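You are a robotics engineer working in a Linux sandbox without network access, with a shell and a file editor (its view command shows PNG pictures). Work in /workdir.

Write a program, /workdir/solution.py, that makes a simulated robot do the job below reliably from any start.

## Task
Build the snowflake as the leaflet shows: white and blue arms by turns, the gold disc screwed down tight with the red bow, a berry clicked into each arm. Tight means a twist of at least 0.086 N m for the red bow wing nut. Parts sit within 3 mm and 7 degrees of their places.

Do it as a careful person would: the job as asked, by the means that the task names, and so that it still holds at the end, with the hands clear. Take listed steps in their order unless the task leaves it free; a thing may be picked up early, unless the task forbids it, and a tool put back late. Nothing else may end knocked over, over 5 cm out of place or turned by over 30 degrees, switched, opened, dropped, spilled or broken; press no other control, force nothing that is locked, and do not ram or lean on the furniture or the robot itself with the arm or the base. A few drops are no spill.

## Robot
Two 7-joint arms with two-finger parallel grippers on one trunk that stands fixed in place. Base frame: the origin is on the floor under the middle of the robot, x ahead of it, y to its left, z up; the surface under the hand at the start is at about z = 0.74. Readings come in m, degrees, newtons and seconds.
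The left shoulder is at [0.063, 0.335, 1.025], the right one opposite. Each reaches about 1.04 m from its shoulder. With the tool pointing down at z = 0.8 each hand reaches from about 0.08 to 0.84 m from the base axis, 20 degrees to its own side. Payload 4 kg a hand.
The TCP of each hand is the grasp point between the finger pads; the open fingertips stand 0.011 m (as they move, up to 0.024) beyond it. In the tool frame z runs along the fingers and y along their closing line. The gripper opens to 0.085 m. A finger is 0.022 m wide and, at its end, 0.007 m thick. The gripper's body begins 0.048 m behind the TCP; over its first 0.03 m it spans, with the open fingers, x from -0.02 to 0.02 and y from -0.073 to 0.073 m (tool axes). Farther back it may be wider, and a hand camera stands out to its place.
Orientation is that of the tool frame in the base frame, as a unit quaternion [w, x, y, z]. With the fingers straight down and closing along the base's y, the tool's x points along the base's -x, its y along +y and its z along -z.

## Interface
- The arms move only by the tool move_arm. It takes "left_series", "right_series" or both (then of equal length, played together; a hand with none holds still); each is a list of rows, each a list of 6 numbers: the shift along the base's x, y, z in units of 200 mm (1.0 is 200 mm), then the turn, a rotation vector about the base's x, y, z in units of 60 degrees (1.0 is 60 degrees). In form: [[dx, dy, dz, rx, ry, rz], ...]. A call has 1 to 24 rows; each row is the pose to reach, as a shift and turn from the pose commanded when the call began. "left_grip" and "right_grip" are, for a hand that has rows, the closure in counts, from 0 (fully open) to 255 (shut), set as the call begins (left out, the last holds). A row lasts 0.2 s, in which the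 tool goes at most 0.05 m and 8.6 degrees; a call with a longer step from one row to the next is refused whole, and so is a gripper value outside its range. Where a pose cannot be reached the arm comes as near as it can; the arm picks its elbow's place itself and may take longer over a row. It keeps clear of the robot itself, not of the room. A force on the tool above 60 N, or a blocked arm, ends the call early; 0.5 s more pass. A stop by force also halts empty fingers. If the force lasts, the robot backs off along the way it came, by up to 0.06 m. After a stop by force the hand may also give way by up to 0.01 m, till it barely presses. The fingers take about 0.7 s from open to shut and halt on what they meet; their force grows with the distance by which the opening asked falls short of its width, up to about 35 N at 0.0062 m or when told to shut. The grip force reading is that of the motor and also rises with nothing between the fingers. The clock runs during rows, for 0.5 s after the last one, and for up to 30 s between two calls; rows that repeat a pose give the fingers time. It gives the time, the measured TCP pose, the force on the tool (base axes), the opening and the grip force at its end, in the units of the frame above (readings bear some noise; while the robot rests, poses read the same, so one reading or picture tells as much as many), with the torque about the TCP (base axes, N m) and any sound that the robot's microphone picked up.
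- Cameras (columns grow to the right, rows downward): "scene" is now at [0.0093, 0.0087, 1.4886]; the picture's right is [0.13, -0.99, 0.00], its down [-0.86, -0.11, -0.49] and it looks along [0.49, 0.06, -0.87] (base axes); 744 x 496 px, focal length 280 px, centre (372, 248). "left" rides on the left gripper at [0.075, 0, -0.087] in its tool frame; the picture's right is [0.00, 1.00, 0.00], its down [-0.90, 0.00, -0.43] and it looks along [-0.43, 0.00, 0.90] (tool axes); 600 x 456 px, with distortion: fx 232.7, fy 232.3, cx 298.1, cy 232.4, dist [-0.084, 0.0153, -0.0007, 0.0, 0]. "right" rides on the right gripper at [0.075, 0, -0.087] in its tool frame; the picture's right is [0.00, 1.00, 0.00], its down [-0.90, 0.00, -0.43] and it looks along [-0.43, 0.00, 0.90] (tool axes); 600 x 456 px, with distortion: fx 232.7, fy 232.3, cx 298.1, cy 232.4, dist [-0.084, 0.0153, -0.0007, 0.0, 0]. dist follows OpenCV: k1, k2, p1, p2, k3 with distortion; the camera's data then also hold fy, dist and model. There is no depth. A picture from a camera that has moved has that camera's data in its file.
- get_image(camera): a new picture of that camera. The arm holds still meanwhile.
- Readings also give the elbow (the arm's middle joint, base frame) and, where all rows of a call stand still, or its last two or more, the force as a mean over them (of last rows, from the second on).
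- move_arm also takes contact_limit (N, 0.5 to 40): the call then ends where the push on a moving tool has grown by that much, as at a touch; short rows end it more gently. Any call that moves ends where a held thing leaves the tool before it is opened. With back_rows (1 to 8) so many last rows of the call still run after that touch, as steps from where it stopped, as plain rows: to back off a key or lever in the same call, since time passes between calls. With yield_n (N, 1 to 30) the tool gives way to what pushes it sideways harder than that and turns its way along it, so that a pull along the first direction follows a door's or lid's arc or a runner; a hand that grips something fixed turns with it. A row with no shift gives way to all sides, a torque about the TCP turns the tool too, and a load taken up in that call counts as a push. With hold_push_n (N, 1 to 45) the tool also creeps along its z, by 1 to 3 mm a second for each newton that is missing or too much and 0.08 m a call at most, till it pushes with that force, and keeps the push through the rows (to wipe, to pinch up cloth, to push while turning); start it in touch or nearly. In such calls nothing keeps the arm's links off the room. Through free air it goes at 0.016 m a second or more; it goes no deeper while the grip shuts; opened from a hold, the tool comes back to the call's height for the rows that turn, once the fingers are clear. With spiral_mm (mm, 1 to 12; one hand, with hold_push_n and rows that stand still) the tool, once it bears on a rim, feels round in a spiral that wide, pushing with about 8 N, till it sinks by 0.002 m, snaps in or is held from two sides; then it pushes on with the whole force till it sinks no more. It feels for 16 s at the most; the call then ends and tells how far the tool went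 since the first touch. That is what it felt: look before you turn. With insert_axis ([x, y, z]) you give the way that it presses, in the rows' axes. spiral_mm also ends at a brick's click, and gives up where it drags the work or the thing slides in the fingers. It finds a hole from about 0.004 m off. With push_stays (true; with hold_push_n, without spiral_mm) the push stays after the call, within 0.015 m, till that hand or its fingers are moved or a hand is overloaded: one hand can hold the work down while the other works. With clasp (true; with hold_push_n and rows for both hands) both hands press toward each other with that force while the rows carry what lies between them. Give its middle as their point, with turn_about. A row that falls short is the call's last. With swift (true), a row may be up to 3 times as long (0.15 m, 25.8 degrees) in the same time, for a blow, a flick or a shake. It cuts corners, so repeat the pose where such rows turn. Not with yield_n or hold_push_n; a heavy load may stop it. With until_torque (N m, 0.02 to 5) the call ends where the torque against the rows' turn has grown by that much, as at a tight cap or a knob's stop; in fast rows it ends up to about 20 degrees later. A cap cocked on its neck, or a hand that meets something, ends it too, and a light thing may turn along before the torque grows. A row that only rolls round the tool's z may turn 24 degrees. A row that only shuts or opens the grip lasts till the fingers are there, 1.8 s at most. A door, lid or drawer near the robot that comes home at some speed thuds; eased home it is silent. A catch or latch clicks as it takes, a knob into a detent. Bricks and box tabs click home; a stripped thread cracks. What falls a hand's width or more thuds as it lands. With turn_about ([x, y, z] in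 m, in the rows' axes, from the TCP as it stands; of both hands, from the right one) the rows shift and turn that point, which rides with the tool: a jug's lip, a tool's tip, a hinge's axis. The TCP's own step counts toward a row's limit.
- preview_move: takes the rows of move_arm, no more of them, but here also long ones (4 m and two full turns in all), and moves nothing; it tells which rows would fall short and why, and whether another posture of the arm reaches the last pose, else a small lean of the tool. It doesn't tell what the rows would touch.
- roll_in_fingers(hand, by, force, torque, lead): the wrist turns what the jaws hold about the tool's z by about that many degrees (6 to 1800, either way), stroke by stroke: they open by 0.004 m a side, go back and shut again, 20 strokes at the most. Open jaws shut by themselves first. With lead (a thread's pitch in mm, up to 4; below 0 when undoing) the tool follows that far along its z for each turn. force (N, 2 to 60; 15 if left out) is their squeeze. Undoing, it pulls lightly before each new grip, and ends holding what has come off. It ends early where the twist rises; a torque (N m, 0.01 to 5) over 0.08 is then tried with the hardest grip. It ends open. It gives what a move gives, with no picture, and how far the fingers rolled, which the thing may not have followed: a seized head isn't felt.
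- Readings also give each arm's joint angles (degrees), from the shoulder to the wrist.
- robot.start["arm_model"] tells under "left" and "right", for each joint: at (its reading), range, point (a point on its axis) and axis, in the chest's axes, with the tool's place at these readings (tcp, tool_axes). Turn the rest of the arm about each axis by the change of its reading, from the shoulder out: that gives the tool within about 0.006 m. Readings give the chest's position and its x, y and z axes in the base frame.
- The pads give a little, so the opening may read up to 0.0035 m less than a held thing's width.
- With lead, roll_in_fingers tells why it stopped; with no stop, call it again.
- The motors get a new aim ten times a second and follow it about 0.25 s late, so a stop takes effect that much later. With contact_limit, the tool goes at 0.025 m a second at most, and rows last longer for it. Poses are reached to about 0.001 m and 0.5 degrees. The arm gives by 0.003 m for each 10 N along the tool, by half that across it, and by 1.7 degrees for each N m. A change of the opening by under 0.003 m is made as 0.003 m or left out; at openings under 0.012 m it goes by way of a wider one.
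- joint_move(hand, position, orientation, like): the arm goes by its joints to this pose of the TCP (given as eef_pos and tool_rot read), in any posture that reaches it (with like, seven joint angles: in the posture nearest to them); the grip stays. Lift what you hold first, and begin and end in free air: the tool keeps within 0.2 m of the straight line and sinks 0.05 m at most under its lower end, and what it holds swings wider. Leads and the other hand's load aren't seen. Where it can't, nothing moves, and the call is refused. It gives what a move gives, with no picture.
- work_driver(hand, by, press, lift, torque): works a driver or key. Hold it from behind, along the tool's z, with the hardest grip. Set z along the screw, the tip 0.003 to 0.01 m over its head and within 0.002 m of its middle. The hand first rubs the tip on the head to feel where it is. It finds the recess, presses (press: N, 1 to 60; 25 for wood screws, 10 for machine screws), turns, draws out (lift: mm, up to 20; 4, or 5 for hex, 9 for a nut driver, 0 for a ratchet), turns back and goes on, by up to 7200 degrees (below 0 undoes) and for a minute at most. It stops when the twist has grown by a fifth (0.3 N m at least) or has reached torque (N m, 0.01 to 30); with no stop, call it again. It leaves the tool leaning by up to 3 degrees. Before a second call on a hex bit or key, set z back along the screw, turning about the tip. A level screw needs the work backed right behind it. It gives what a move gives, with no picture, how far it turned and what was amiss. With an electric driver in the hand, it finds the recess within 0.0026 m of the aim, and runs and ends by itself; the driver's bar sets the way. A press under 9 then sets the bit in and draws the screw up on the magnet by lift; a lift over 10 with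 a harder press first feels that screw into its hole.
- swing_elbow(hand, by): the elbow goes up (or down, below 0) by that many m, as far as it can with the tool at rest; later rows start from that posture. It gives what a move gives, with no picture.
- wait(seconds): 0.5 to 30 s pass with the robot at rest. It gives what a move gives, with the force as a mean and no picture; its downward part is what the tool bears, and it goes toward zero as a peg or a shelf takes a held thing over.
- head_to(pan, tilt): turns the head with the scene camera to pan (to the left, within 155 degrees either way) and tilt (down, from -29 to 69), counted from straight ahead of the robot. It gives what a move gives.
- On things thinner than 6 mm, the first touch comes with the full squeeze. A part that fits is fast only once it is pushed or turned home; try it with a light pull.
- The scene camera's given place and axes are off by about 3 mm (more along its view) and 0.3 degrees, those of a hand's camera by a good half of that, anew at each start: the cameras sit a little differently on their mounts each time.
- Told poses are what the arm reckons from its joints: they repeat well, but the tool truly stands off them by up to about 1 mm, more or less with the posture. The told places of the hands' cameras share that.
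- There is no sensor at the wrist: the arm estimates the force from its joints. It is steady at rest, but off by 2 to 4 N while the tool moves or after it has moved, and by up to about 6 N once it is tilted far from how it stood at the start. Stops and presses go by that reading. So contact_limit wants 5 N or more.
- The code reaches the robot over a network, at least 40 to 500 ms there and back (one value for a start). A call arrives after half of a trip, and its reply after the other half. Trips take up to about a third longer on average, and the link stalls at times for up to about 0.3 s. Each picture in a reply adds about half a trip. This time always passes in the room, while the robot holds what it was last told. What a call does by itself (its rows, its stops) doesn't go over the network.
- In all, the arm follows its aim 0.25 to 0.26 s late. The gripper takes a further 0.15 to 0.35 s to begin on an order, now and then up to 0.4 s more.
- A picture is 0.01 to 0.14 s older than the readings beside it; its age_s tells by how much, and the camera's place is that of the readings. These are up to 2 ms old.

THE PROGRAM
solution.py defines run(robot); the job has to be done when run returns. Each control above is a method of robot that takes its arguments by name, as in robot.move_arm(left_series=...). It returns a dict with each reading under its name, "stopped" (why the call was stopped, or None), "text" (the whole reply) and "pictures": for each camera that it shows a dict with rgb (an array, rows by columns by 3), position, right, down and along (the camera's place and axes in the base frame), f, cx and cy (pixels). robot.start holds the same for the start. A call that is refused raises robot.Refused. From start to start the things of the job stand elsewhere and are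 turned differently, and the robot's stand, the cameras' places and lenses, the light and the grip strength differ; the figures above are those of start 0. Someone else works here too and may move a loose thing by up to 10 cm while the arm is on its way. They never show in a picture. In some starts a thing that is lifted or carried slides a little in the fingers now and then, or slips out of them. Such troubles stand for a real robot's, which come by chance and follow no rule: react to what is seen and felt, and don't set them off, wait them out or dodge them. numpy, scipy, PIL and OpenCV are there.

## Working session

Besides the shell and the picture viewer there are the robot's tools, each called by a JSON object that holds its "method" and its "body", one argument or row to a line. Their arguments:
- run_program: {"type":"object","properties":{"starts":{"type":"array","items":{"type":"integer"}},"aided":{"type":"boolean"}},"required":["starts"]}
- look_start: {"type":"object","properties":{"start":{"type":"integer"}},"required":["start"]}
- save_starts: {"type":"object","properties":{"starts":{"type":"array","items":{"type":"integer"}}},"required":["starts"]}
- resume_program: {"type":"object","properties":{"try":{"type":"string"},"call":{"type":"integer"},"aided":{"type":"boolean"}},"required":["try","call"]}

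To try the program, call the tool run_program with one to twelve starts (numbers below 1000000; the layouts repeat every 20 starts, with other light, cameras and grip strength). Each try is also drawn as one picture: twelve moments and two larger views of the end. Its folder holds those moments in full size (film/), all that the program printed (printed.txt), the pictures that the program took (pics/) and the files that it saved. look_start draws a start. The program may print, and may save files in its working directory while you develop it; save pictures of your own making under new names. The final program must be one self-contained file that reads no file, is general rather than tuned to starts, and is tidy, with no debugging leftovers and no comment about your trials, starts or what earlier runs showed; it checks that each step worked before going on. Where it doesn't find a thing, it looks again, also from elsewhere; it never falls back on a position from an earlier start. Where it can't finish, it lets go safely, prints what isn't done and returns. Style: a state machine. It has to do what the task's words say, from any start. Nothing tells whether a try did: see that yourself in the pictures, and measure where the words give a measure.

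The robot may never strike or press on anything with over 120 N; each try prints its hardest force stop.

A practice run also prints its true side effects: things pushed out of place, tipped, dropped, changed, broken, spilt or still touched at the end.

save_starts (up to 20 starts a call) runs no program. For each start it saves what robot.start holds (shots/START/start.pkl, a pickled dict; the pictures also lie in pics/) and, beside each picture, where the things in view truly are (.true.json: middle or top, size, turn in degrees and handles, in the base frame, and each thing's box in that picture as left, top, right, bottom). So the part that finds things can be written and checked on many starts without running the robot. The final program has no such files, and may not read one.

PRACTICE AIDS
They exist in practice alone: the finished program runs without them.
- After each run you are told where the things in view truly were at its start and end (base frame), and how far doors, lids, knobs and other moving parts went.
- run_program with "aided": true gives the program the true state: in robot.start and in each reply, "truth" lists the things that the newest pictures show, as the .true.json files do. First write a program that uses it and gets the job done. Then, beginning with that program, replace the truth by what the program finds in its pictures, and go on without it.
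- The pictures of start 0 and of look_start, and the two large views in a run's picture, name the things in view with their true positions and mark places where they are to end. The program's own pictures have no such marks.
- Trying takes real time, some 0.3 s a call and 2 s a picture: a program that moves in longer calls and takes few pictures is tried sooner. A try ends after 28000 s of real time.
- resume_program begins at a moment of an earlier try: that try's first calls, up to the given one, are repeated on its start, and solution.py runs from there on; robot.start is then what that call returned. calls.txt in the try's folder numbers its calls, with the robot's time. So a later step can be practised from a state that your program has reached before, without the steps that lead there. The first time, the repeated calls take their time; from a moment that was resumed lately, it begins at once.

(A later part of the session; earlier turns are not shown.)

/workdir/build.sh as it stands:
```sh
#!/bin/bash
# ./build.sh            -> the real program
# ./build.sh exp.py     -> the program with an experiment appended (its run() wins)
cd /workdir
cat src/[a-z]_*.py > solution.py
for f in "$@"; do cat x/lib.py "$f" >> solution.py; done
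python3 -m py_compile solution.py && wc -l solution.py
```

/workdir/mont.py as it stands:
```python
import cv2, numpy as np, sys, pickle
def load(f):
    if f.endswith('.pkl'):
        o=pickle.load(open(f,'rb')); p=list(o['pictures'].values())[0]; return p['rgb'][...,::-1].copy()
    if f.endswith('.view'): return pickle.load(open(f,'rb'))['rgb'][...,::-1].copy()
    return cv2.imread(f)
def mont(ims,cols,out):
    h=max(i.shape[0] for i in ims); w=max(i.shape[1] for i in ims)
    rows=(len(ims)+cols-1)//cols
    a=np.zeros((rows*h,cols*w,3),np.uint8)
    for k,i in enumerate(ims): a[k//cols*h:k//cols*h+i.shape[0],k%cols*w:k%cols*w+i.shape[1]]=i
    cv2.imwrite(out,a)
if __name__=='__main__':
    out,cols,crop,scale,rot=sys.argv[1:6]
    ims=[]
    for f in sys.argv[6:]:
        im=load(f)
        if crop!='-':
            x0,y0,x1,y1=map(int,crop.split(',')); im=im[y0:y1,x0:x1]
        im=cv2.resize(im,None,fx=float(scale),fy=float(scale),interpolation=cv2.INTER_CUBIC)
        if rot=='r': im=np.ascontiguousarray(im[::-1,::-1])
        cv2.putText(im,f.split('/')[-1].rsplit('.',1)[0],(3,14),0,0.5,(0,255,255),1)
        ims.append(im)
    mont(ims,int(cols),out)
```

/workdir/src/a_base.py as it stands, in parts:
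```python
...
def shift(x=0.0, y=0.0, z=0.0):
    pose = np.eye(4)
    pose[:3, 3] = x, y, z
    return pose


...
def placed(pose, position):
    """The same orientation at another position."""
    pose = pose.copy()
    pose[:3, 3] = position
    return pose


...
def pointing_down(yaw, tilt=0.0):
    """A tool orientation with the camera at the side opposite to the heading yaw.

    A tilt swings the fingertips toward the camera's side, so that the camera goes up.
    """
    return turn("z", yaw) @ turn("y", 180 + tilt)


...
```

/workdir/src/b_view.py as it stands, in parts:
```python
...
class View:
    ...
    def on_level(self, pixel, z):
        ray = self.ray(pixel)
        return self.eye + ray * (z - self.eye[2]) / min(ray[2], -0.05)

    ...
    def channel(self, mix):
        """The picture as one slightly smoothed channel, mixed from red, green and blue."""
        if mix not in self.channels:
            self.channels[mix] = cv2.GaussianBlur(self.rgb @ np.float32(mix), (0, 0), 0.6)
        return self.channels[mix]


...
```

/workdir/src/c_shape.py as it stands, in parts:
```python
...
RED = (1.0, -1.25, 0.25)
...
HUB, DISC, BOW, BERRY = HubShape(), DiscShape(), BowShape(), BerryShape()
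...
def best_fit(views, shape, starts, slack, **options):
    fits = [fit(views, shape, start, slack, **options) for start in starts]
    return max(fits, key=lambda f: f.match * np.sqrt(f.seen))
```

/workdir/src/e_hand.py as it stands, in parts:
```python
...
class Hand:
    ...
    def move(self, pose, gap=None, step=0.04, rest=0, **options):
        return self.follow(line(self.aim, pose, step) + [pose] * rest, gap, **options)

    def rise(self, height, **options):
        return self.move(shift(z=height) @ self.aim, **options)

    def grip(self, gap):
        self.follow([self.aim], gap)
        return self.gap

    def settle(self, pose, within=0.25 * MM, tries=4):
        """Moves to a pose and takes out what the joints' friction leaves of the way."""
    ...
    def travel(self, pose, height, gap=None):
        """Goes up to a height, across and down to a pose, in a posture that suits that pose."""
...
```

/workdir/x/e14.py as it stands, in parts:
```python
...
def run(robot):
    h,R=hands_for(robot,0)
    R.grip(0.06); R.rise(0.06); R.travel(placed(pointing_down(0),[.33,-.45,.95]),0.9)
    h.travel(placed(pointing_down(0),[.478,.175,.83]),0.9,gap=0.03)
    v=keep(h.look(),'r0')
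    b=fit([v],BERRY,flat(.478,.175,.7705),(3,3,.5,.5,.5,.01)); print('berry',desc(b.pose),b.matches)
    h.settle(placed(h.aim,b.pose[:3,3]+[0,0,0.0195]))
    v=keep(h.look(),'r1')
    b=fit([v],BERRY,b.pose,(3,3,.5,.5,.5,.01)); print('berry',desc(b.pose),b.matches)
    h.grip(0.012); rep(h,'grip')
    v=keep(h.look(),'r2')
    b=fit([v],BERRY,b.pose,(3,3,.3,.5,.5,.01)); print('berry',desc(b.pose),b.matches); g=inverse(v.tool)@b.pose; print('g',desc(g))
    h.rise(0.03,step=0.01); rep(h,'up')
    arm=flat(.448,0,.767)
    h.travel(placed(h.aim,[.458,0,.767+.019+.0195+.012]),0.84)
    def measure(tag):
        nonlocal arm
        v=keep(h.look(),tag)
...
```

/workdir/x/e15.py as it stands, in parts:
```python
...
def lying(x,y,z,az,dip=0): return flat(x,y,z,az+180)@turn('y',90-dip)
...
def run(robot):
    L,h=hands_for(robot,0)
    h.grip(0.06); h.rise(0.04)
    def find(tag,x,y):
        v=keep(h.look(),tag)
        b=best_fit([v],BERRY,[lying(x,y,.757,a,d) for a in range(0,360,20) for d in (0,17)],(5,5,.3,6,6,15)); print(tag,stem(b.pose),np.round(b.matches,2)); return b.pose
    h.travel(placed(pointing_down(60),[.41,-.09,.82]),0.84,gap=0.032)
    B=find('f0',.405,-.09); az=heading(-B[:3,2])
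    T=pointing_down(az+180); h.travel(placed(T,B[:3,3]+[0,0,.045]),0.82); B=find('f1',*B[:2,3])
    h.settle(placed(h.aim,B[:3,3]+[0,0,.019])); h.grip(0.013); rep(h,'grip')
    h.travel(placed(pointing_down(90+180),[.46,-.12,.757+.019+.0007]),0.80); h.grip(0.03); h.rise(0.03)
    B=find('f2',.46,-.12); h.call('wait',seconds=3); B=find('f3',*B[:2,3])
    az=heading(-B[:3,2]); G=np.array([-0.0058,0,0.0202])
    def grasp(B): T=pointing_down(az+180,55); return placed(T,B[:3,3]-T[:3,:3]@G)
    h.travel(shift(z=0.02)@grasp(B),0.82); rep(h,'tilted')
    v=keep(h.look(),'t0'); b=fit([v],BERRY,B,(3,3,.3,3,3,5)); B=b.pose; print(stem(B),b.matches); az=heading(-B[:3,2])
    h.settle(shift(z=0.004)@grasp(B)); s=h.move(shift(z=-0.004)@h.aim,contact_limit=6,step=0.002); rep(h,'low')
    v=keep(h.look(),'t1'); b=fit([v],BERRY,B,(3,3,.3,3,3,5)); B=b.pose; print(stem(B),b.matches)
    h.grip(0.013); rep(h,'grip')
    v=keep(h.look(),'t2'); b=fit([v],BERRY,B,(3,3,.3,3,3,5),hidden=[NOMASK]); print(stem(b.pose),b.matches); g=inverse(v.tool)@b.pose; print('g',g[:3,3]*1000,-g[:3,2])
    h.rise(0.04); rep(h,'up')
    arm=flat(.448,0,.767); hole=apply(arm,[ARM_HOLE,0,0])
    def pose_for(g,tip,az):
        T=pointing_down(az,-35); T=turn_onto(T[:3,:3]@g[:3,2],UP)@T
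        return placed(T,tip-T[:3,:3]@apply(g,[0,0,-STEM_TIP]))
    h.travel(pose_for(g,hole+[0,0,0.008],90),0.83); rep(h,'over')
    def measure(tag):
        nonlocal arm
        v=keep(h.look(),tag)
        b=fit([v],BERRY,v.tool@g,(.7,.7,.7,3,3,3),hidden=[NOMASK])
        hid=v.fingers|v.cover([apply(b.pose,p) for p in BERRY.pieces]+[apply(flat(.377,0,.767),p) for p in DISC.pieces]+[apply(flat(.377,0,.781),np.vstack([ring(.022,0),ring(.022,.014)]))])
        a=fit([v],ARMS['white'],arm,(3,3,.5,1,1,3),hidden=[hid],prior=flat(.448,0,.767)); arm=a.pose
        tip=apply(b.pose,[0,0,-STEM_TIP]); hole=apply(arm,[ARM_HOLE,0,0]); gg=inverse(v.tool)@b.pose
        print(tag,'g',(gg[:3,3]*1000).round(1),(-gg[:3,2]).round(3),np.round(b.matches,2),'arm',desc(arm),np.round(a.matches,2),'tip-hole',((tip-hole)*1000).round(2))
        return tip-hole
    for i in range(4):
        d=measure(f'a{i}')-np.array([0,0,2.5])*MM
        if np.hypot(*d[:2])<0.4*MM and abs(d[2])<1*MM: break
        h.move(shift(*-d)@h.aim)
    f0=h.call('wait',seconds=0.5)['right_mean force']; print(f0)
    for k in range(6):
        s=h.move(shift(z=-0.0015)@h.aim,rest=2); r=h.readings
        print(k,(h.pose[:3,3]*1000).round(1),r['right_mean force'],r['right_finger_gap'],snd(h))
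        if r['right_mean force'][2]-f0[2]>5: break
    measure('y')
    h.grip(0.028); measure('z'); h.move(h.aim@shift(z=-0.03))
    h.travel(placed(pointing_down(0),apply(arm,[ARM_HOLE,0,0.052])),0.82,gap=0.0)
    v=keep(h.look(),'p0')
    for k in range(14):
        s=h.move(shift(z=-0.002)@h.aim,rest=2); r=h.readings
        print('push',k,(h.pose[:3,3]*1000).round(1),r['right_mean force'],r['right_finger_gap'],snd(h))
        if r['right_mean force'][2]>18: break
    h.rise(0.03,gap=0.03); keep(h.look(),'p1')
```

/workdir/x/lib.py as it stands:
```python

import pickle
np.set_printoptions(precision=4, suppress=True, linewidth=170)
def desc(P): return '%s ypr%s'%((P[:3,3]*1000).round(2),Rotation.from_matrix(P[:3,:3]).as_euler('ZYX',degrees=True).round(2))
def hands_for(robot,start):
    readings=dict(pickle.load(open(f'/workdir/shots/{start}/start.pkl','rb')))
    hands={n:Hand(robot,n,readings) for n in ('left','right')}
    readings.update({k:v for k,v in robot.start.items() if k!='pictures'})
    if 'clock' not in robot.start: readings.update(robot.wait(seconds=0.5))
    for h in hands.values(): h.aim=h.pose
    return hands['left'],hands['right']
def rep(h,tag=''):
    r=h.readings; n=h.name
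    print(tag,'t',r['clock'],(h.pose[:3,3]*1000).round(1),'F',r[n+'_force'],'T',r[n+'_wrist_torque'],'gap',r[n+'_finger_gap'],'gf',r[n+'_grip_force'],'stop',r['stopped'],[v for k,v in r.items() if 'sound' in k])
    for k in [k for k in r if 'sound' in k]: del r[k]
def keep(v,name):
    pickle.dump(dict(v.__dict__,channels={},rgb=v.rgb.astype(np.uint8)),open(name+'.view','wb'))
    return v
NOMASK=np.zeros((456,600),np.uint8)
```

{"method": "resume_program", "body": {
  "try": "013_start0",
  "call": 264
}}

```text
start 0: the program ran to its end; ended at 583 s after 74 calls; force stops 0; side effects: none; picture: runs/016_start0/film.png
truly, at the start (base frame, m): white snowflake arm middle [0.359, 0.386, 0.749], turned 97.0 degrees; blue snowflake arm middle [0.36, 0.235, 0.758], turned -90.0 degrees; white snowflake arm middle [0.36, 0.165, 0.758], turned -90.0 degrees; blue snowflake arm middle [0.346, -0.116, 0.758], turned -147.0 degrees; white snowflake arm middle [0.359, -0.235, 0.758], turned -90.0 degrees; blue snowflake arm middle [0.318, -0.333, 0.758], turned -173.0 degrees; gold cover disc middle [0.48, -0.19, 0.756], turned -90.0 degrees; red berry peg middle [0.464, 0.376, 0.746], turned 86.0 degrees; red berry peg middle [0.502, 0.276, 0.757], turned 70.0 degrees; red berry peg middle [0.58, 0.321, 0.746], turned -148.0 degrees; red berry peg middle [0.476, -0.054, 0.757], turned -78.0 degrees; red berry peg middle [0.416, -0.079, 0.757], turned 156.0 degrees; red berry peg middle [0.478, 0.175, 0.765], turned -90.0 degrees; red bow wing nut middle [0.501, -0.264, 0.756], turned 73.0 degrees; snowflake hub middle [0.378, 0.0, 0.769], turned -90.0 degrees; snowflake work board middle [0.388, 0.0, 0.751], turned -90.0 degrees
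truly, at the end (base frame, m): white snowflake arm middle [0.359, 0.386, 0.749], turned 97.0 degrees; blue snowflake arm middle [0.36, 0.235, 0.758], turned -90.0 degrees; white snowflake arm middle [0.36, 0.165, 0.758], turned -90.0 degrees; blue snowflake arm middle [0.346, -0.116, 0.758], turned -147.0 degrees; white snowflake arm middle [0.449, 0.0, 0.758], turned -89.0 degrees; blue snowflake arm middle [0.318, -0.333, 0.758], turned -173.0 degrees; gold cover disc middle [0.377, 0.0, 0.774], turned -86.0 degrees; red berry peg middle [0.464, 0.376, 0.746], turned 86.0 degrees; red berry peg middle [0.515, 0.271, 0.757], turned -19.0 degrees; red berry peg middle [0.58, 0.321, 0.746], turned -148.0 degrees; red berry peg middle [0.462, -0.057, 0.757], turned -168.0 degrees; red berry peg middle [0.439, -0.114, 0.757], turned 5.0 degrees; red berry peg middle [0.478, 0.175, 0.765], turned -90.0 degrees; red bow wing nut middle [0.377, 0.001, 0.788], turned 40.0 degrees; snowflake work board middle [0.388, 0.0, 0.751], turned -90.0 degrees; snowflake hub middle [0.377, 0.001, 0.769], turned -91.0 degrees
dip -4.0 [np.float64(0.24242424242424243), np.float64(0.3409090909090909)]
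grip t 514.7 [ 456.2 -134.   773.2] F [1.2, -0.1, 1.0] T [0.16, 0.22, 0.07] gap 0.0123 gf 0.5 stop None []
ball [ 454.1 -121.5  757. ] az 90.7 dip -4.0 [np.float64(0.0), np.float64(0.4090909090909091)]
g [-5.6358 -1.1423 19.5033] [0.6296 0.0105 0.7768]
up t 516.6 [ 455.7 -133.6  813.5] F [0.4, -1.1, 0.4] T [0.26, 0.09, -0.03] gap 0.0123 gf 0.2 stop None []
over t 529.3 [457.9 -16.9 805.5] F [0.2, -1.0, 0.6] T [0.13, 0.03, 0.01] gap 0.0123 gf 0.0 stop None []
a0 g [-5.4 -0.9 19.7] [0.63  0.01  0.777] [0.03 0.  ] arm [446.46  -1.04 766.52] ypr[ 0.59 -0.15 -0.03] [0.92 0.94] tip-hole [1.4  1.01 8.22]
a1 g [-4.8 -1.1 19.9] [0.65  0.011 0.76 ] [0.   0.11] arm [446.33  -0.99 766.51] ypr[ 0.45 -0.11  0.13] [0.91 1.  ] tip-hole [-0.22 -0.82  1.96]
a2 g [-5.6 -1.1 19.5] [0.63  0.01  0.777] [0. 0.] arm [446.5   -1.18 766.57] ypr[ 0.5  -0.11  0.1 ] [0.9  0.91] tip-hole [-0.14  1.01  2.95]
a3 g [-4.7 -1.  20. ] [0.654 0.018 0.756] [0.   0.14] arm [446.77  -1.26 766.63] ypr[ 0.8  -0.04  0.16] [0.87 1.  ] tip-hole [-0.36 -0.7   1.87]
[-1.15, 0.33, 0.19]
0 [457.2 -16.7 799.2] [-1.04, -0.58, 0.96] 0.0123 []
1 [457.  -16.8 797. ] [0.35, -0.36, 0.81] 0.0123 []
2 [457.1 -16.9 796.1] [-0.29, -1.21, 1.4] 0.0123 []
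3 [456.9 -17.4 794.5] [0.18, -0.85, 1.61] 0.0123 []
4 [456.9 -17.4 793.2] [1.18, -1.36, 1.78] 0.0123 []
5 [456.7 -17.3 791.4] [0.67, -0.27, 1.52] 0.0123 []
y g [-5.7 -2.3 19.4] [ 0.63  -0.071  0.774] [0.   0.18] arm [446.73  -4.57 766.2 ] ypr[ 1.73  0.56 -0.37] [0.74 1.  ] tip-hole [ 3.32  3.9  -5.11]
z g [-5.8 -1.  19.4] [0.625 0.025 0.78 ] [0.   0.09] arm [446.47  -3.77 766.43] ypr[ 0.46 -0.21 -0.3 ] [0.68 0.  ] tip-hole [ 0.47  3.59 -5.23]
push 0 [457.   -3.1 816.1] [0.92, -0.21, 0.38] 0.0 []
push 1 [456.8  -3.1 814. ] [0.6, -1.03, 0.67] 0.0 []
push 2 [456.9  -3.2 812.2] [0.19, -1.49, 0.11] 0.0 []
push 3 [457.1  -3.5 810. ] [-0.96, -0.76, 0.89] 0.0 []
push 4 [457.2  -3.3 808.4] [-0.12, -0.52, 0.76] 0.0 []
push 5 [457.   -3.1 806.4] [0.0, -0.61, 1.42] 0.0 []
push 6 [457.1  -3.2 804.4] [0.53, -0.41, 0.11] 0.0 []
push 7 [457.3  -3.  802.6] [-0.54, -1.66, 1.53] 0.0 []
push 8 [457.   -2.9 800.5] [0.12, -1.67, 0.99] 0.0 []
push 9 [457.3  -3.2 798.7] [-0.15, -0.73, -0.44] 0.0 []
push 10 [457.2  -3.1 796.4] [0.74, -1.83, -0.31] 0.0 []
push 11 [457.1  -3.2 794.4] [-0.67, -1.12, 0.2] 0.0 []
push 12 [457.4  -3.1 792.5] [0.68, -0.28, 0.94] 0.0 []
push 13 [457.1  -3.1 790.6] [-0.17, -0.74, 1.48] 0.0 []
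```

```bash
cd /workdir && head -11 runs/016_start0/printed.txt | cut -c1-220; python3 mont.py v/a.png 4 190,150,410,370 1.8 n runs/016_start0/{f0,f1,f2,f3,t0,t1,t2,a0}.view
```

```text
f0 ball [404.6 -85.3 757. ] az -13.6 dip 17.3 [0.26 0.43]
f1 ball [404.6 -84.5 757. ] az -23.8 dip -2.6 [0.24 0.41]
grip t 483.1 [404.5 -84.3 776.1] F [0.2, -1.5, -0.2] T [0.39, 0.18, -0.04] gap 0.0151 gf 20.9 stop None []
f2 ball [ 455.4 -120.7  757. ] az 92.0 dip -1.3 [0.21 0.45]
f3 ball [ 455.2 -120.3  757. ] az 91.4 dip -4.2 [0.29 0.45]
tilted t 505.3 [ 455.2 -133.6  793. ] F [-0.7, -2.2, 0.8] T [0.39, -0.01, -0.12] gap 0.0291 gf 0.1 stop None []
ball [ 455.4 -120.8  757. ] az 91.2 dip -4.1 [np.float64(0.24242424242424243), np.float64(0.29545454545454547)]
low t 512.7 [ 455.1 -133.5  773.5] F [0.9, -1.1, 0.2] T [0.24, 0.22, 0.12] gap 0.0291 gf 0.0 stop None []
ball [ 455.1 -120.9  757. ] az 90.0 dip -4.0 [np.float64(0.24242424242424243), np.float64(0.3409090909090909)]
grip t 514.7 [ 456.2 -134.   773.2] F [1.2, -0.1, 1.0] T [0.16, 0.22, 0.07] gap 0.0123 gf 0.5 stop None []
ball [ 454.1 -121.5  757. ] az 90.7 dip -4.0 [np.float64(0.0), np.float64(0.4090909090909091)]
```

View /workdir/v/a.png

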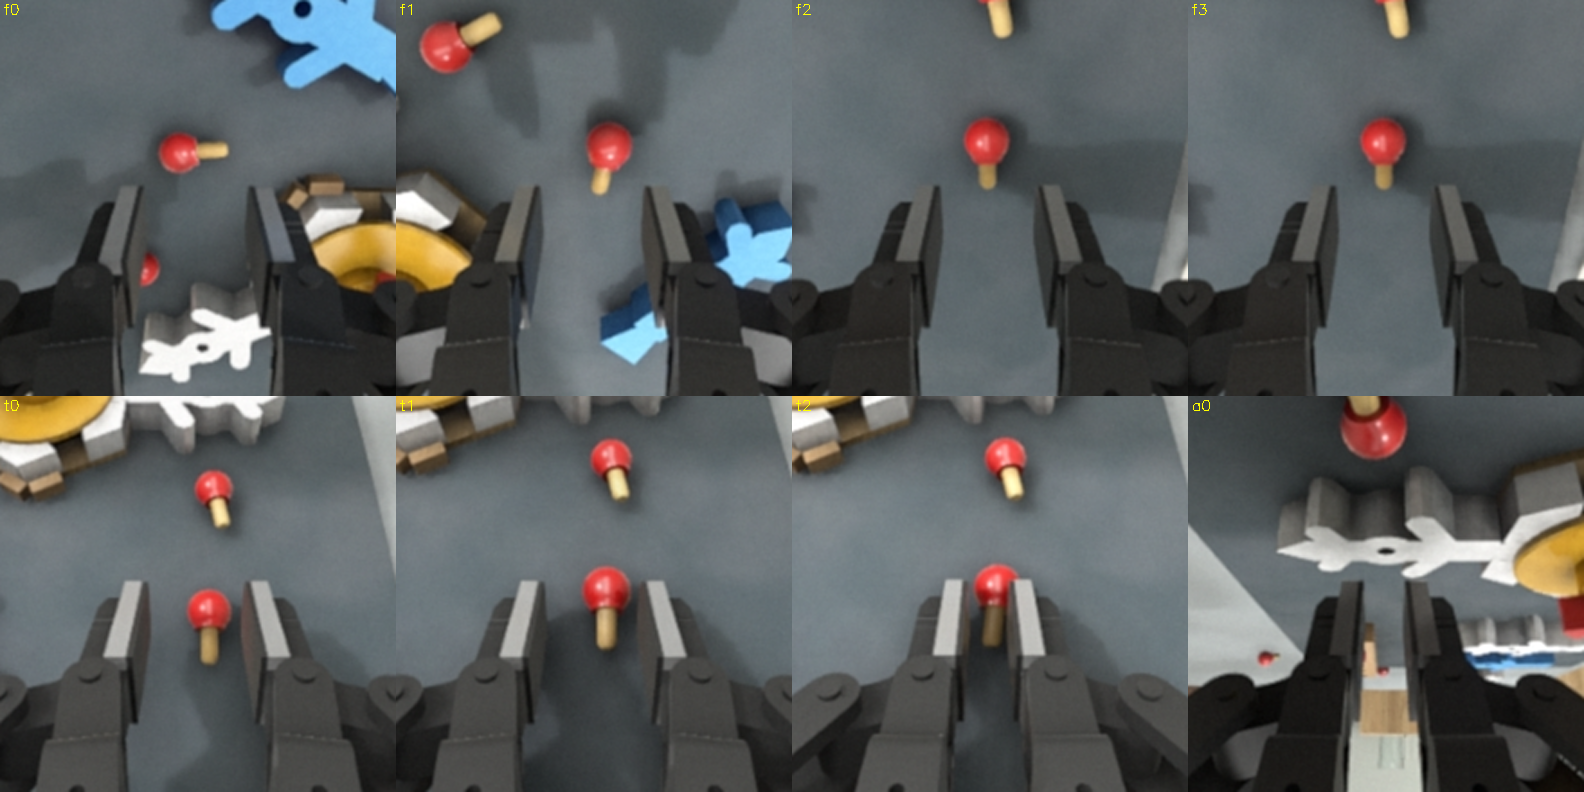

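```bash
cd /workdir && python3 - <<'EOF'
s=open('x/e15.py').read()
s=s.replace("""        b=best_fit([v],BERRY,[lying(x,y""","""        n,lab,st,cen=cv2.connectedComponentsWithStats((v.channel(RED)>60).astype(np.uint8))
        x,y=min([v.on_level(c,.757)[:2] for c,a in zip(cen[1:],st[1:,4]) if a>80],key=lambda p:np.hypot(p[0]-x,p[1]-y))
        b=best_fit([v],BERRY,[lying(x,y""")
s=s.replace("h.grip(0.013); rep(h,'grip')","h.grip(0.012); rep(h,'grip')")
open('x/e15.py','w').write(s)
EOF
./build.sh x/e15.py
```

```text
785 solution.py
```

{"method": "resume_program", "body": {
  "try": "013_start0",
  "call": 264
}}

```text
start 0: the program ran to its end; ended at 583 s after 72 calls; force stops 0; side effects: none; picture: runs/017_start0/film.png
truly, at the start (base frame, m): white snowflake arm middle [0.359, 0.386, 0.749], turned 97.0 degrees; blue snowflake arm middle [0.36, 0.235, 0.758], turned -90.0 degrees; white snowflake arm middle [0.36, 0.165, 0.758], turned -90.0 degrees; blue snowflake arm middle [0.346, -0.116, 0.758], turned -147.0 degrees; white snowflake arm middle [0.359, -0.235, 0.758], turned -90.0 degrees; blue snowflake arm middle [0.318, -0.333, 0.758], turned -173.0 degrees; gold cover disc middle [0.48, -0.19, 0.756], turned -90.0 degrees; red berry peg middle [0.464, 0.376, 0.746], turned 86.0 degrees; red berry peg middle [0.502, 0.276, 0.757], turned 70.0 degrees; red berry peg middle [0.58, 0.321, 0.746], turned -148.0 degrees; red berry peg middle [0.476, -0.054, 0.757], turned -78.0 degrees; red berry peg middle [0.416, -0.079, 0.757], turned 156.0 degrees; red berry peg middle [0.478, 0.175, 0.765], turned -90.0 degrees; red bow wing nut middle [0.501, -0.264, 0.756], turned 73.0 degrees; snowflake hub middle [0.378,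 0.0, 0.769], turned -90.0 degrees; snowflake work board middle [0.388, 0.0, 0.751], turned -90.0 degrees
truly, at the end (base frame, m): white snowflake arm middle [0.359, 0.386, 0.749], turned 97.0 degrees; blue snowflake arm middle [0.36, 0.235, 0.758], turned -90.0 degrees; white snowflake arm middle [0.36, 0.165, 0.758], turned -90.0 degrees; blue snowflake arm middle [0.346, -0.116, 0.758], turned -147.0 degrees; white snowflake arm middle [0.45, -0.002, 0.758], turned -92.0 degrees; blue snowflake arm middle [0.318, -0.333, 0.758], turned -173.0 degrees; gold cover disc middle [0.377, 0.0, 0.774], turned -86.0 degrees; red berry peg middle [0.464, 0.376, 0.746], turned 86.0 degrees; red berry peg middle [0.515, 0.271, 0.757], turned -19.0 degrees; red berry peg middle [0.58, 0.321, 0.746], turned -148.0 degrees; red berry peg middle [0.462, -0.057, 0.757], turned -168.0 degrees; red berry peg middle [0.464, -0.02, 0.762], turned 18.0 degrees; red berry peg middle [0.478, 0.175, 0.765], turned -90.0 degrees; red bow wing nut middle [0.378, 0.0, 0.788], turned 40.0 degrees; snowflake work board middle [0.388, 0.0, 0.751], turned -90.0 degrees; snowflake hub middle [0.378, 0.0, 0.769], turned -91.0 degrees
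.6 dip -2.2 [np.float64(0.7272727272727273), np.float64(1.0)]
grip t 516.2 [ 459.1 -134.5  773.8] F [-0.2, -1.4, 1.4] T [0.01, -0.01, -0.04] gap 0.0151 gf 17.3 stop None []
ball [ 458.  -121.2  756.9] az 89.9 dip -0.8 [np.float64(0.5757575757575758), np.float64(1.0)]
g [-5.4875 -0.127  20.5738] [0.5858 0.0292 0.8099]
up t 518.1 [ 457.7 -134.4  814. ] F [0.4, -0.7, 1.3] T [0.08, 0.24, -0.06] gap 0.0151 gf 18.2 stop None []
over t 527.7 [457.6 -17.2 807.1] F [1.5, 0.6, -0.1] T [0.01, 0.15, 0.04] gap 0.0151 gf 18.7 stop None []
a0 g [-5.7  0.7 20.5] [ 0.584 -0.005  0.812] [0.45 0.7 ] arm [446.63  -0.94 766.57] ypr[ 0.7  -0.2  -0.27] [0.93 0.94] tip-hole [1.04 0.84 8.45]
a1 g [-5.6  0.4 20.5] [ 0.585 -0.005  0.811] [0.36 0.09] arm [446.63  -1.18 766.65] ypr[ 0.75 -0.09 -0.01] [0.9 1. ] tip-hole [0.65 0.58 2.71]
a2 g [-5.6  0.6 20.4] [0.597 0.023 0.802] [0.45 0.07] arm [446.44  -0.97 766.55] ypr[ 0.79 -0.04  0.23] [0.89 0.88] tip-hole [-1.03 -0.07  1.9 ]
a3 g [-5.5  0.3 20.5] [0.588 0.004 0.809] [0.3  0.23] arm [446.44  -1.04 766.72] ypr[ 0.61 -0.11  0.11] [0.88 0.9 ] tip-hole [ 0.79 -0.53  2.68]
[-0.18, -1.34, 0.86]
0 [457.  -17.4 800.2] [1.05, -1.48, 0.82] 0.0151 []
1 [457.1 -17.3 798.3] [-0.48, -0.87, 0.49] 0.0151 []
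2 [457.  -17.4 797.5] [-0.97, -0.09, 0.6] 0.0151 []
3 [457.1 -17.5 795.5] [-0.37, -0.9, 2.93] 0.0151 []
4 [457.1 -17.5 795. ] [-0.26, -0.59, 3.62] 0.0151 []
5 [457.3 -17.4 794.4] [-1.1, -0.74, 4.63] 0.0151 []
y g [-5.7  0.8 20.4] [0.586 0.029 0.81 ] [0.48 0.  ] arm [447.38  -1.83 766.66] ypr[0.21 0.08 0.1 ] [0.81 0.  ] tip-hole [-1.25  1.24 -4.44]
z g [-5.5  0.2 20.5] [0.586 0.029 0.81 ] [0.06 0.  ] arm [447.25  -2.   766.7 ] ypr[ 0.16 -0.08 -0.1 ] [0.68 0.  ] tip-hole [-0.5   1.19 -4.67]
push 0 [457.6  -1.9 816.8] [0.04, 0.09, -0.03] 0.0 []
push 1 [457.6  -1.8 815. ] [0.56, 0.71, -0.01] 0.0 []
push 2 [457.6  -1.6 812.7] [0.17, -0.01, 0.85] 0.0 []
push 3 [457.7  -1.5 810.7] [-0.74, -2.28, 1.41] 0.0 []
push 4 [457.8  -1.5 809. ] [-0.51, -1.72, -0.23] 0.0 []
push 5 [457.8  -1.7 807.1] [0.47, -0.63, 0.73] 0.0 []
push 6 [457.7  -2.  804.9] [-0.51, -0.52, -0.25] 0.0 []
push 7 [457.9  -1.8 803.1] [-0.39, -1.08, 1.72] 0.0 []
push 8 [457.6  -1.4 802.2] [-0.11, -1.11, 3.19] 0.0 []
push 9 [458.2  -1.6 800. ] [-0.97, 0.74, 4.13] 0.0 []
push 10 [458.3  -1.7 798.7] [-0.69, -0.94, 3.66] 0.0 []
push 11 [458.8  -1.  798.4] [-1.25, -1.35, 6.98] 0.0 []
push 12 [459.1  -0.7 798.2] [-0.99, -0.68, 8.67] 0.0 []
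push 13 [459.4  -0.5 798. ] [-1.85, -1.2, 11.98] 0.0 []
```

```bash
cd /workdir && head -12 runs/017_start0/printed.txt | cut -c1-220; python3 mont.py v/a.png 4 190,150,410,370 1.8 n runs/017_start0/{f3,t1,t2,a1,y,z,p0,p1}.view
```

```text
f0 ball [414.  -94.9 757. ] az 149.6 dip 11.8 [1. 1.]
f1 ball [413.7 -93.2 757. ] az 155.3 dip -2.2 [1. 1.]
grip t 495.0 [413.2 -93.4 775.7] F [0.1, -1.7, 1.3] T [0.23, 0.05, 0.17] gap 0.0157 gf 17.9 stop None []
f2 ball [ 458.5 -120.6  757. ] az 90.5 dip -6.0 [1. 1.]
f3 ball [ 458.4 -120.6  757. ] az 90.7 dip -5.4 [1. 1.]
tilted t 509.9 [ 458.5 -134.2  793.3] F [0.6, -0.3, 0.9] T [0.06, 0.05, 0.07] gap 0.0291 gf 0.1 stop None []
ball [ 458.4 -121.3  757. ] az 91.7 dip -3.4 [np.float64(1.0), np.float64(0.9545454545454546)]
low t 514.1 [ 459.  -134.4  773.6] F [-0.3, -0.9, 1.6] T [-0.04, -0.03, -0.04] gap 0.0291 gf 0.1 stop None []
ball [ 458.7 -121.3  756.9] az 91.6 dip -2.2 [np.float64(0.7272727272727273), np.float64(1.0)]
grip t 516.2 [ 459.1 -134.5  773.8] F [-0.2, -1.4, 1.4] T [0.01, -0.01, -0.04] gap 0.0151 gf 17.3 stop None []
ball [ 458.  -121.2  756.9] az 89.9 dip -0.8 [np.float64(0.5757575757575758), np.float64(1.0)]
g [-5.4875 -0.127  20.5738] [0.5858 0.0292 0.8099]
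```

View /workdir/v/a.png

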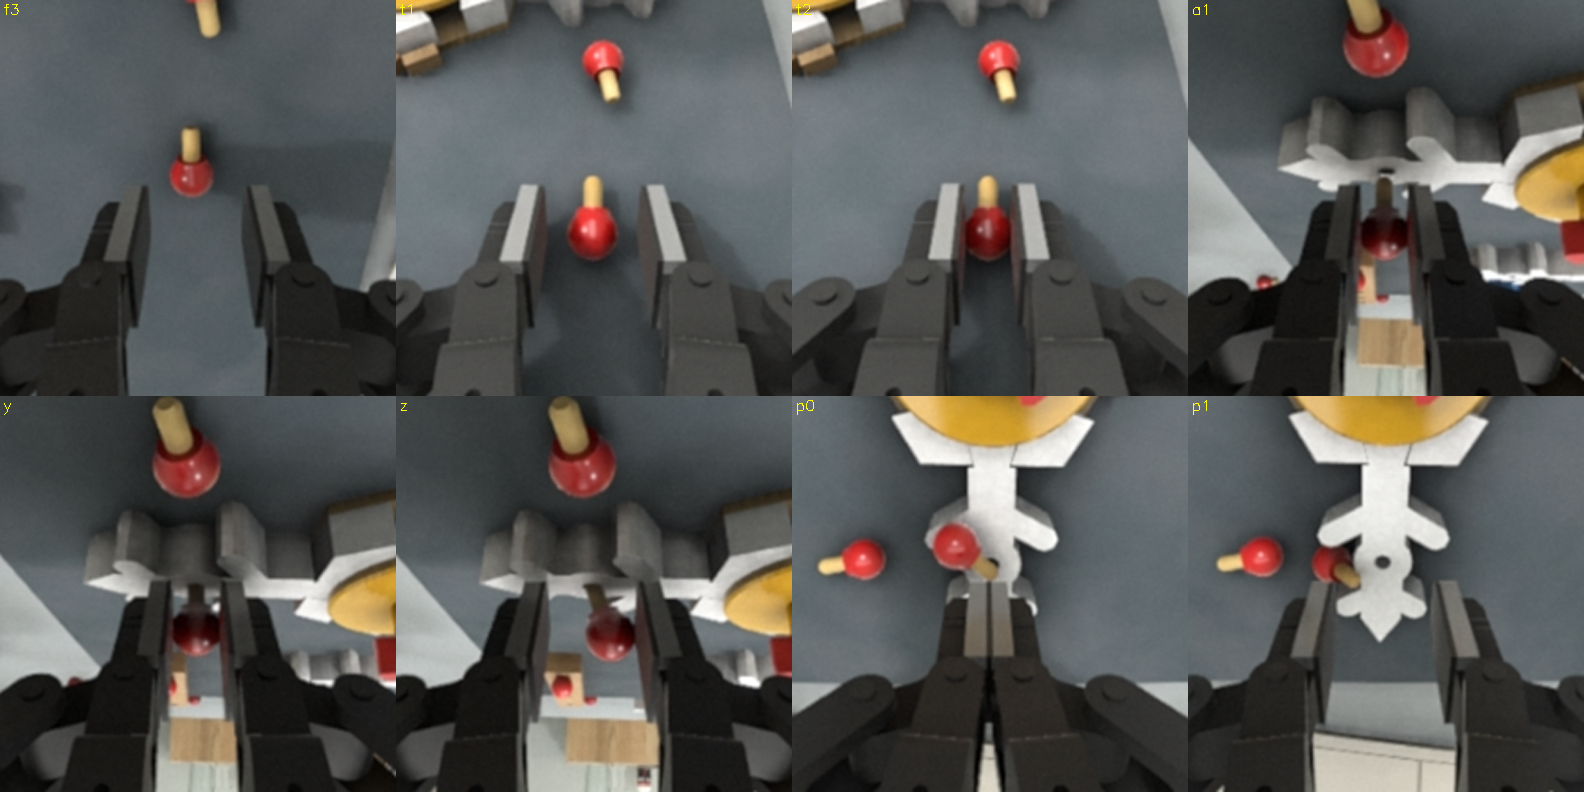

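```bash
cd /workdir
python3 - <<'EOF'
s=open('x/e15.py').read()
s=s.replace("h.settle(placed(h.aim,B[:3,3]+[0,0,.019]))","h.settle(placed(h.aim,B[:3,3]-h.aim[:3,:3]@[0.003,0,.02]))")
s=s.replace("h.travel(placed(pointing_down(90+180),[.46,-.12,.757+.019+.0007]),0.80); h.grip(0.03); h.rise(0.03)",
 "T=pointing_down(90+180,-19); h.travel(placed(T,np.array([.46,-.12,.7572])-T[:3,:3]@[0.003,0,.02]),0.80); rep(h,'put'); h.grip(0.03); h.move(shift(z=0.03)@placed(pointing_down(270),h.aim[:3,3]))")
s=s.replace("T=pointing_down(az,-35)","T=pointing_down(az,-18)").replace("hole+[0,0,0.008],90)","hole+[0,0,0.008],60)")
s=s.replace("for k in range(6):\n        s=h.move(shift(z=-0.0015)","for k in range(14):\n        s=h.move(shift(z=-0.0015)").replace("-f0[2]>5: break","-f0[2]>17: break")
s=s.replace("0.052])","0.040])").replace("for k in range(14):\n        s=h.move(shift(z=-0.002)","for k in range(8):\n        s=h.move(shift(z=-0.002)")
open('x/e15.py','w').write(s)
EOF
./build.sh x/e15.py
```

```text
785 solution.py
```

{"method": "resume_program", "body": {
  "try": "013_start0",
  "call": 264
}}

```text
start 0: the program ran to its end; ended at 573 s after 68 calls; force stops 0; side effects: none; picture: runs/018_start0/film.png
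truly, at the start (base frame, m): white snowflake arm middle [0.359, 0.386, 0.749], turned 97.0 degrees; blue snowflake arm middle [0.36, 0.235, 0.758], turned -90.0 degrees; white snowflake arm middle [0.36, 0.165, 0.758], turned -90.0 degrees; blue snowflake arm middle [0.346, -0.116, 0.758], turned -147.0 degrees; white snowflake arm middle [0.359, -0.235, 0.758], turned -90.0 degrees; blue snowflake arm middle [0.318, -0.333, 0.758], turned -173.0 degrees; gold cover disc middle [0.48, -0.19, 0.756], turned -90.0 degrees; red berry peg middle [0.464, 0.376, 0.746], turned 86.0 degrees; red berry peg middle [0.502, 0.276, 0.757], turned 70.0 degrees; red berry peg middle [0.58, 0.321, 0.746], turned -148.0 degrees; red berry peg middle [0.476, -0.054, 0.757], turned -78.0 degrees; red berry peg middle [0.416, -0.079, 0.757], turned 156.0 degrees; red berry peg middle [0.478, 0.175, 0.765], turned -90.0 degrees; red bow wing nut middle [0.501, -0.264, 0.756], turned 73.0 degrees; snowflake hub middle [0.378, 0.0, 0.769], turned -90.0 degrees; snowflake work board middle [0.388, 0.0, 0.751], turned -90.0 degrees
truly, at the end (base frame, m): white snowflake arm middle [0.359, 0.386, 0.749], turned 97.0 degrees; blue snowflake arm middle [0.36, 0.235, 0.758], turned -90.0 degrees; white snowflake arm middle [0.36, 0.165, 0.758], turned -90.0 degrees; blue snowflake arm middle [0.346, -0.116, 0.758], turned -147.0 degrees; white snowflake arm middle [0.449, -0.001, 0.758], turned -91.0 degrees; blue snowflake arm middle [0.318, -0.333, 0.758], turned -173.0 degrees; gold cover disc middle [0.377, 0.0, 0.774], turned -85.0 degrees; red berry peg middle [0.464, 0.376, 0.746], turned 86.0 degrees; red berry peg middle [0.515, 0.271, 0.757], turned -19.0 degrees; red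 berry peg middle [0.58, 0.321, 0.746], turned -148.0 degrees; red berry peg middle [0.462, -0.057, 0.757], turned -168.0 degrees; red berry peg middle [0.458, -0.001, 0.769], turned -15.0 degrees; red berry peg middle [0.478, 0.175, 0.765], turned -90.0 degrees; red bow wing nut middle [0.378, 0.0, 0.788], turned 41.0 degrees; snowflake hub middle [0.378, 0.0, 0.769], turned -90.0 degrees; snowflake work board middle [0.388, 0.0, 0.751], turned -90.0 degrees
34.9  773.3] F [-0.7, -1.6, 0.7] T [0.07, 0.0, -0.12] gap 0.0297 gf 0.1 stop None []
ball [ 460.1 -121.3  756.9] az 95.6 dip 16.6 [np.float64(0.8055555555555556), np.float64(0.9545454545454546)]
grip t 518.8 [ 461.3 -134.9  773.1] F [0.1, -0.8, 0.5] T [0.01, 0.09, -0.02] gap 0.0151 gf 17.0 stop None []
ball [ 459.9 -121.1  756.9] az 94.2 dip 16.7 [np.float64(0.6944444444444444), np.float64(0.9090909090909091)]
g [-4.8786  0.1878 20.6377] [0.314  0.017  0.9493]
up t 520.6 [ 460.7 -134.9  812.7] F [0.3, -1.5, 0.2] T [0.25, 0.07, -0.12] gap 0.0151 gf 17.3 stop None []
over t 527.6 [452.9  -9.9 812. ] F [-0.3, 0.7, 0.2] T [-0.07, -0.09, -0.15] gap 0.0151 gf 17.5 stop None []
a0 g [-5.5  0.5 20.4] [0.282 0.031 0.959] [0.51 0.36] arm [445.81  -1.08 766.94] ypr[0.51 0.02 0.03] [0.93 0.88] tip-hole [2.1  2.04 8.42]
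a1 g [-5.2  0.5 20.3] [0.334 0.03  0.942] [0.4 0.2] arm [445.74  -1.   766.95] ypr[0.65 0.08 0.25] [0.93 1.  ] tip-hole [-0.47 -0.74  2.62]
a2 g [-5.2  0.4 20.2] [0.343 0.031 0.939] [0.37 0.16] arm [445.91  -0.86 766.96] ypr[ 0.5   0.02 -0.  ] [0.91 0.86] tip-hole [0.21 0.12 2.64]
[-0.23, -2.31, 1.11]
0 [451.8 -10.5 804.8] [0.04, -2.31, 0.48] 0.0151 []
1 [451.6 -10.6 802.8] [-0.1, -1.67, 0.22] 0.0151 []
2 [451.8 -10.5 802.1] [-0.49, -2.16, 0.79] 0.0151 []
3 [451.3 -10.5 800.4] [-0.39, -0.85, 2.33] 0.0151 []
4 [451.1 -10.7 799.3] [-0.58, -0.81, 3.08] 0.0151 []
5 [451.2 -10.6 798.6] [-1.02, -1.35, 4.32] 0.0151 []
6 [451.2 -10.5 796.4] [-0.14, -0.35, 3.95] 0.0151 []
7 [451.2 -10.5 796. ] [-0.36, -0.89, 5.71] 0.0151 []
8 [451.  -10.6 795.5] [-0.69, -1.24, 7.49] 0.0151 []
9 [451.3 -10.6 794.6] [-2.21, -1.31, 9.41] 0.0151 []
10 [451.6 -10.3 794.1] [-2.35, -1.49, 10.49] 0.0151 []
11 [451.9 -10.4 791.2] [-1.43, -1.19, 8.23] 0.0151 []
12 [451.8 -10.4 790.3] [-1.82, -1.76, 8.6] 0.0151 []
13 [452.  -10.3 789.8] [-1.99, -1.73, 9.44] 0.0151 []
y g [-5.6  0.  20.1] [0.314 0.017 0.949] [0.42 0.  ] arm [447.86   0.94 767.03] ypr[ 1.25 -0.19 -0.1 ] [0.09 0.  ] tip-hole [ -0.65  -1.04 -13.65]
z g [-5.4  0.5 20.3] [0.314 0.017 0.949] [0.5 0. ] arm [448.46  -3.21 766.84] ypr[ 2.46 -0.32 -0.19] [0.3 0. ] tip-hole [ -1.86   2.34 -12.25]
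push 0 [458.9  -2.7 807.4] [-1.73, -0.93, 3.96] 0.0 []
push 1 [459.2  -2.  806.8] [-1.16, -0.94, 7.06] 0.0 ['heard: snap']
push 2 [459.4  -1.9 805.7] [-1.61, -1.88, 9.95] 0.0 []
push 3 [459.2  -1.5 805.4] [-1.68, -3.42, 13.32] 0.0 []
push 4 [459.5  -1.4 805.3] [-2.92, -3.58, 15.51] 0.0 []
push 5 [459.5  -1.4 805.2] [-2.7, -3.9, 18.83] 0.0 []
```

```bash
cd /workdir && head -14 runs/018_start0/printed.txt | cut -c1-220; python3 mont.py v/a.png 4 190,150,410,370 1.8 n runs/018_start0/{f3,t1,t2,a1,y,z,p0,p1}.view
```

```text
f0 ball [413.6 -94.9 757. ] az 149.1 dip 11.2 [1. 1.]
f1 ball [413.6 -93.3 757. ] az 155.2 dip -3.1 [1. 1.]
grip t 494.9 [415.8 -94.3 777.3] F [0.0, -1.2, 0.8] T [0.27, 0.09, 0.03] gap 0.0157 gf 18.1 stop None []
put t 498.0 [ 460.1 -116.5  777.1] F [0.6, -2.1, 0.5] T [0.51, 0.17, -0.05] gap 0.0157 gf 17.4 stop None []
f2 ball [ 459.9 -121.1  757. ] az 94.7 dip 3.9 [1.   0.93]
f3 ball [ 459.9 -121.3  757. ] az 95.0 dip 12.7 [1. 1.]
tilted t 510.1 [ 461.  -134.9  792.7] F [0.1, -1.1, 1.7] T [0.01, 0.09, 0.05] gap 0.0297 gf 0.1 stop None []
ball [ 459.8 -121.6  757. ] az 95.2 dip 15.7 [np.float64(1.0), np.float64(1.0)]
low t 516.5 [ 461.1 -134.9  773.3] F [-0.7, -1.6, 0.7] T [0.07, 0.0, -0.12] gap 0.0297 gf 0.1 stop None []
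ball [ 460.1 -121.3  756.9] az 95.6 dip 16.6 [np.float64(0.8055555555555556), np.float64(0.9545454545454546)]
grip t 518.8 [ 461.3 -134.9  773.1] F [0.1, -0.8, 0.5] T [0.01, 0.09, -0.02] gap 0.0151 gf 17.0 stop None []
ball [ 459.9 -121.1  756.9] az 94.2 dip 16.7 [np.float64(0.6944444444444444), np.float64(0.9090909090909091)]
g [-4.8786  0.1878 20.6377] [0.314  0.017  0.9493]
up t 520.6 [ 460.7 -134.9  812.7] F [0.3, -1.5, 0.2] T [0.25, 0.07, -0.12] gap 0.0151 gf 17.3 stop None []
```

View /workdir/v/a.png

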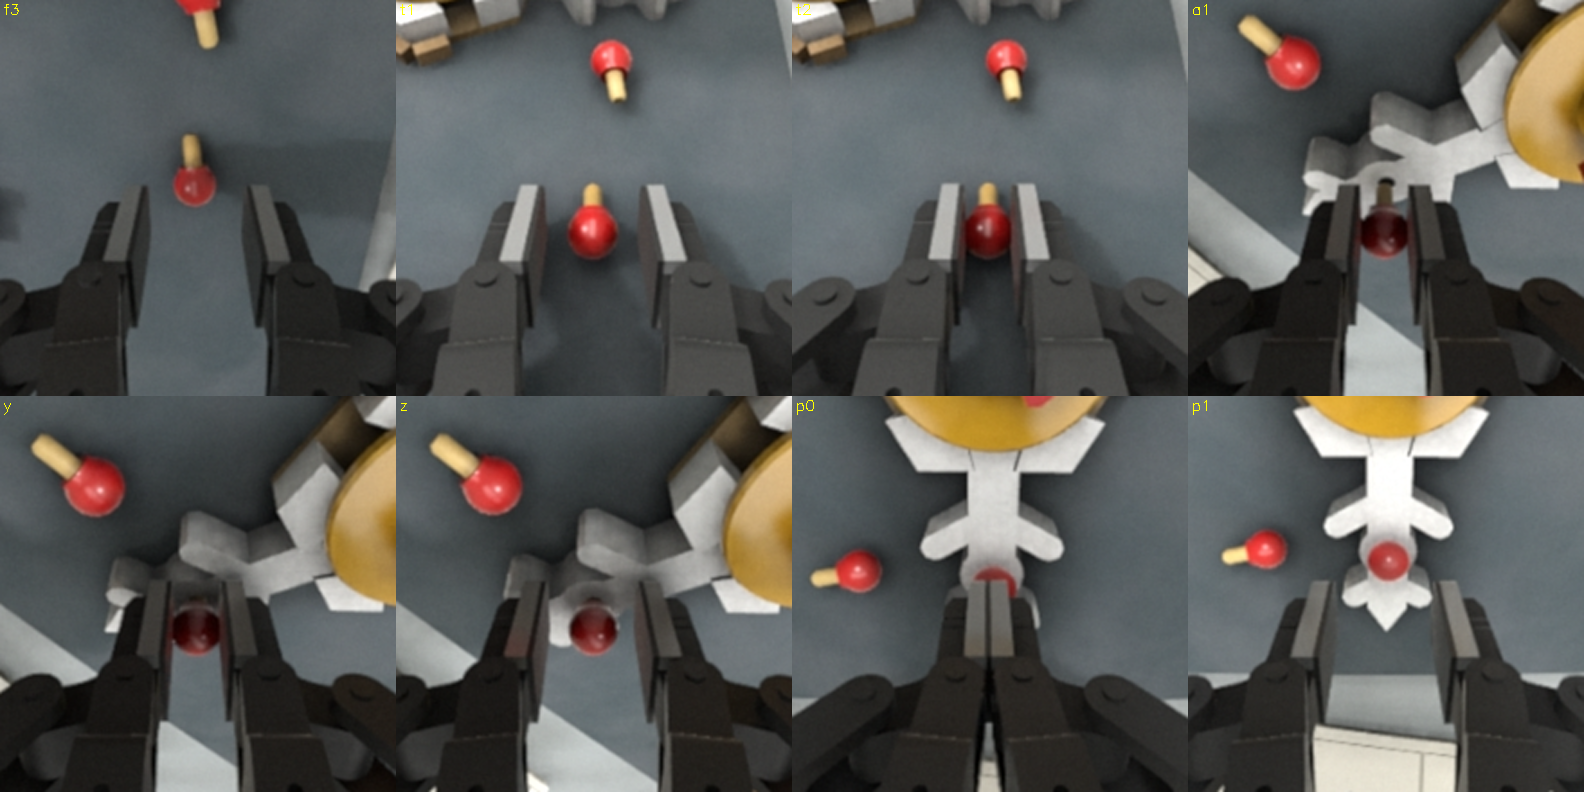

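```bash
cd /workdir
python3 mont.py v/a.png 4 - 0.6 n $(for s in 1 2 3 5 6 8 11 12 13 15 16 19; do ls shots/$s/pics/*scene.png; done)
```

```text
(no output)
```

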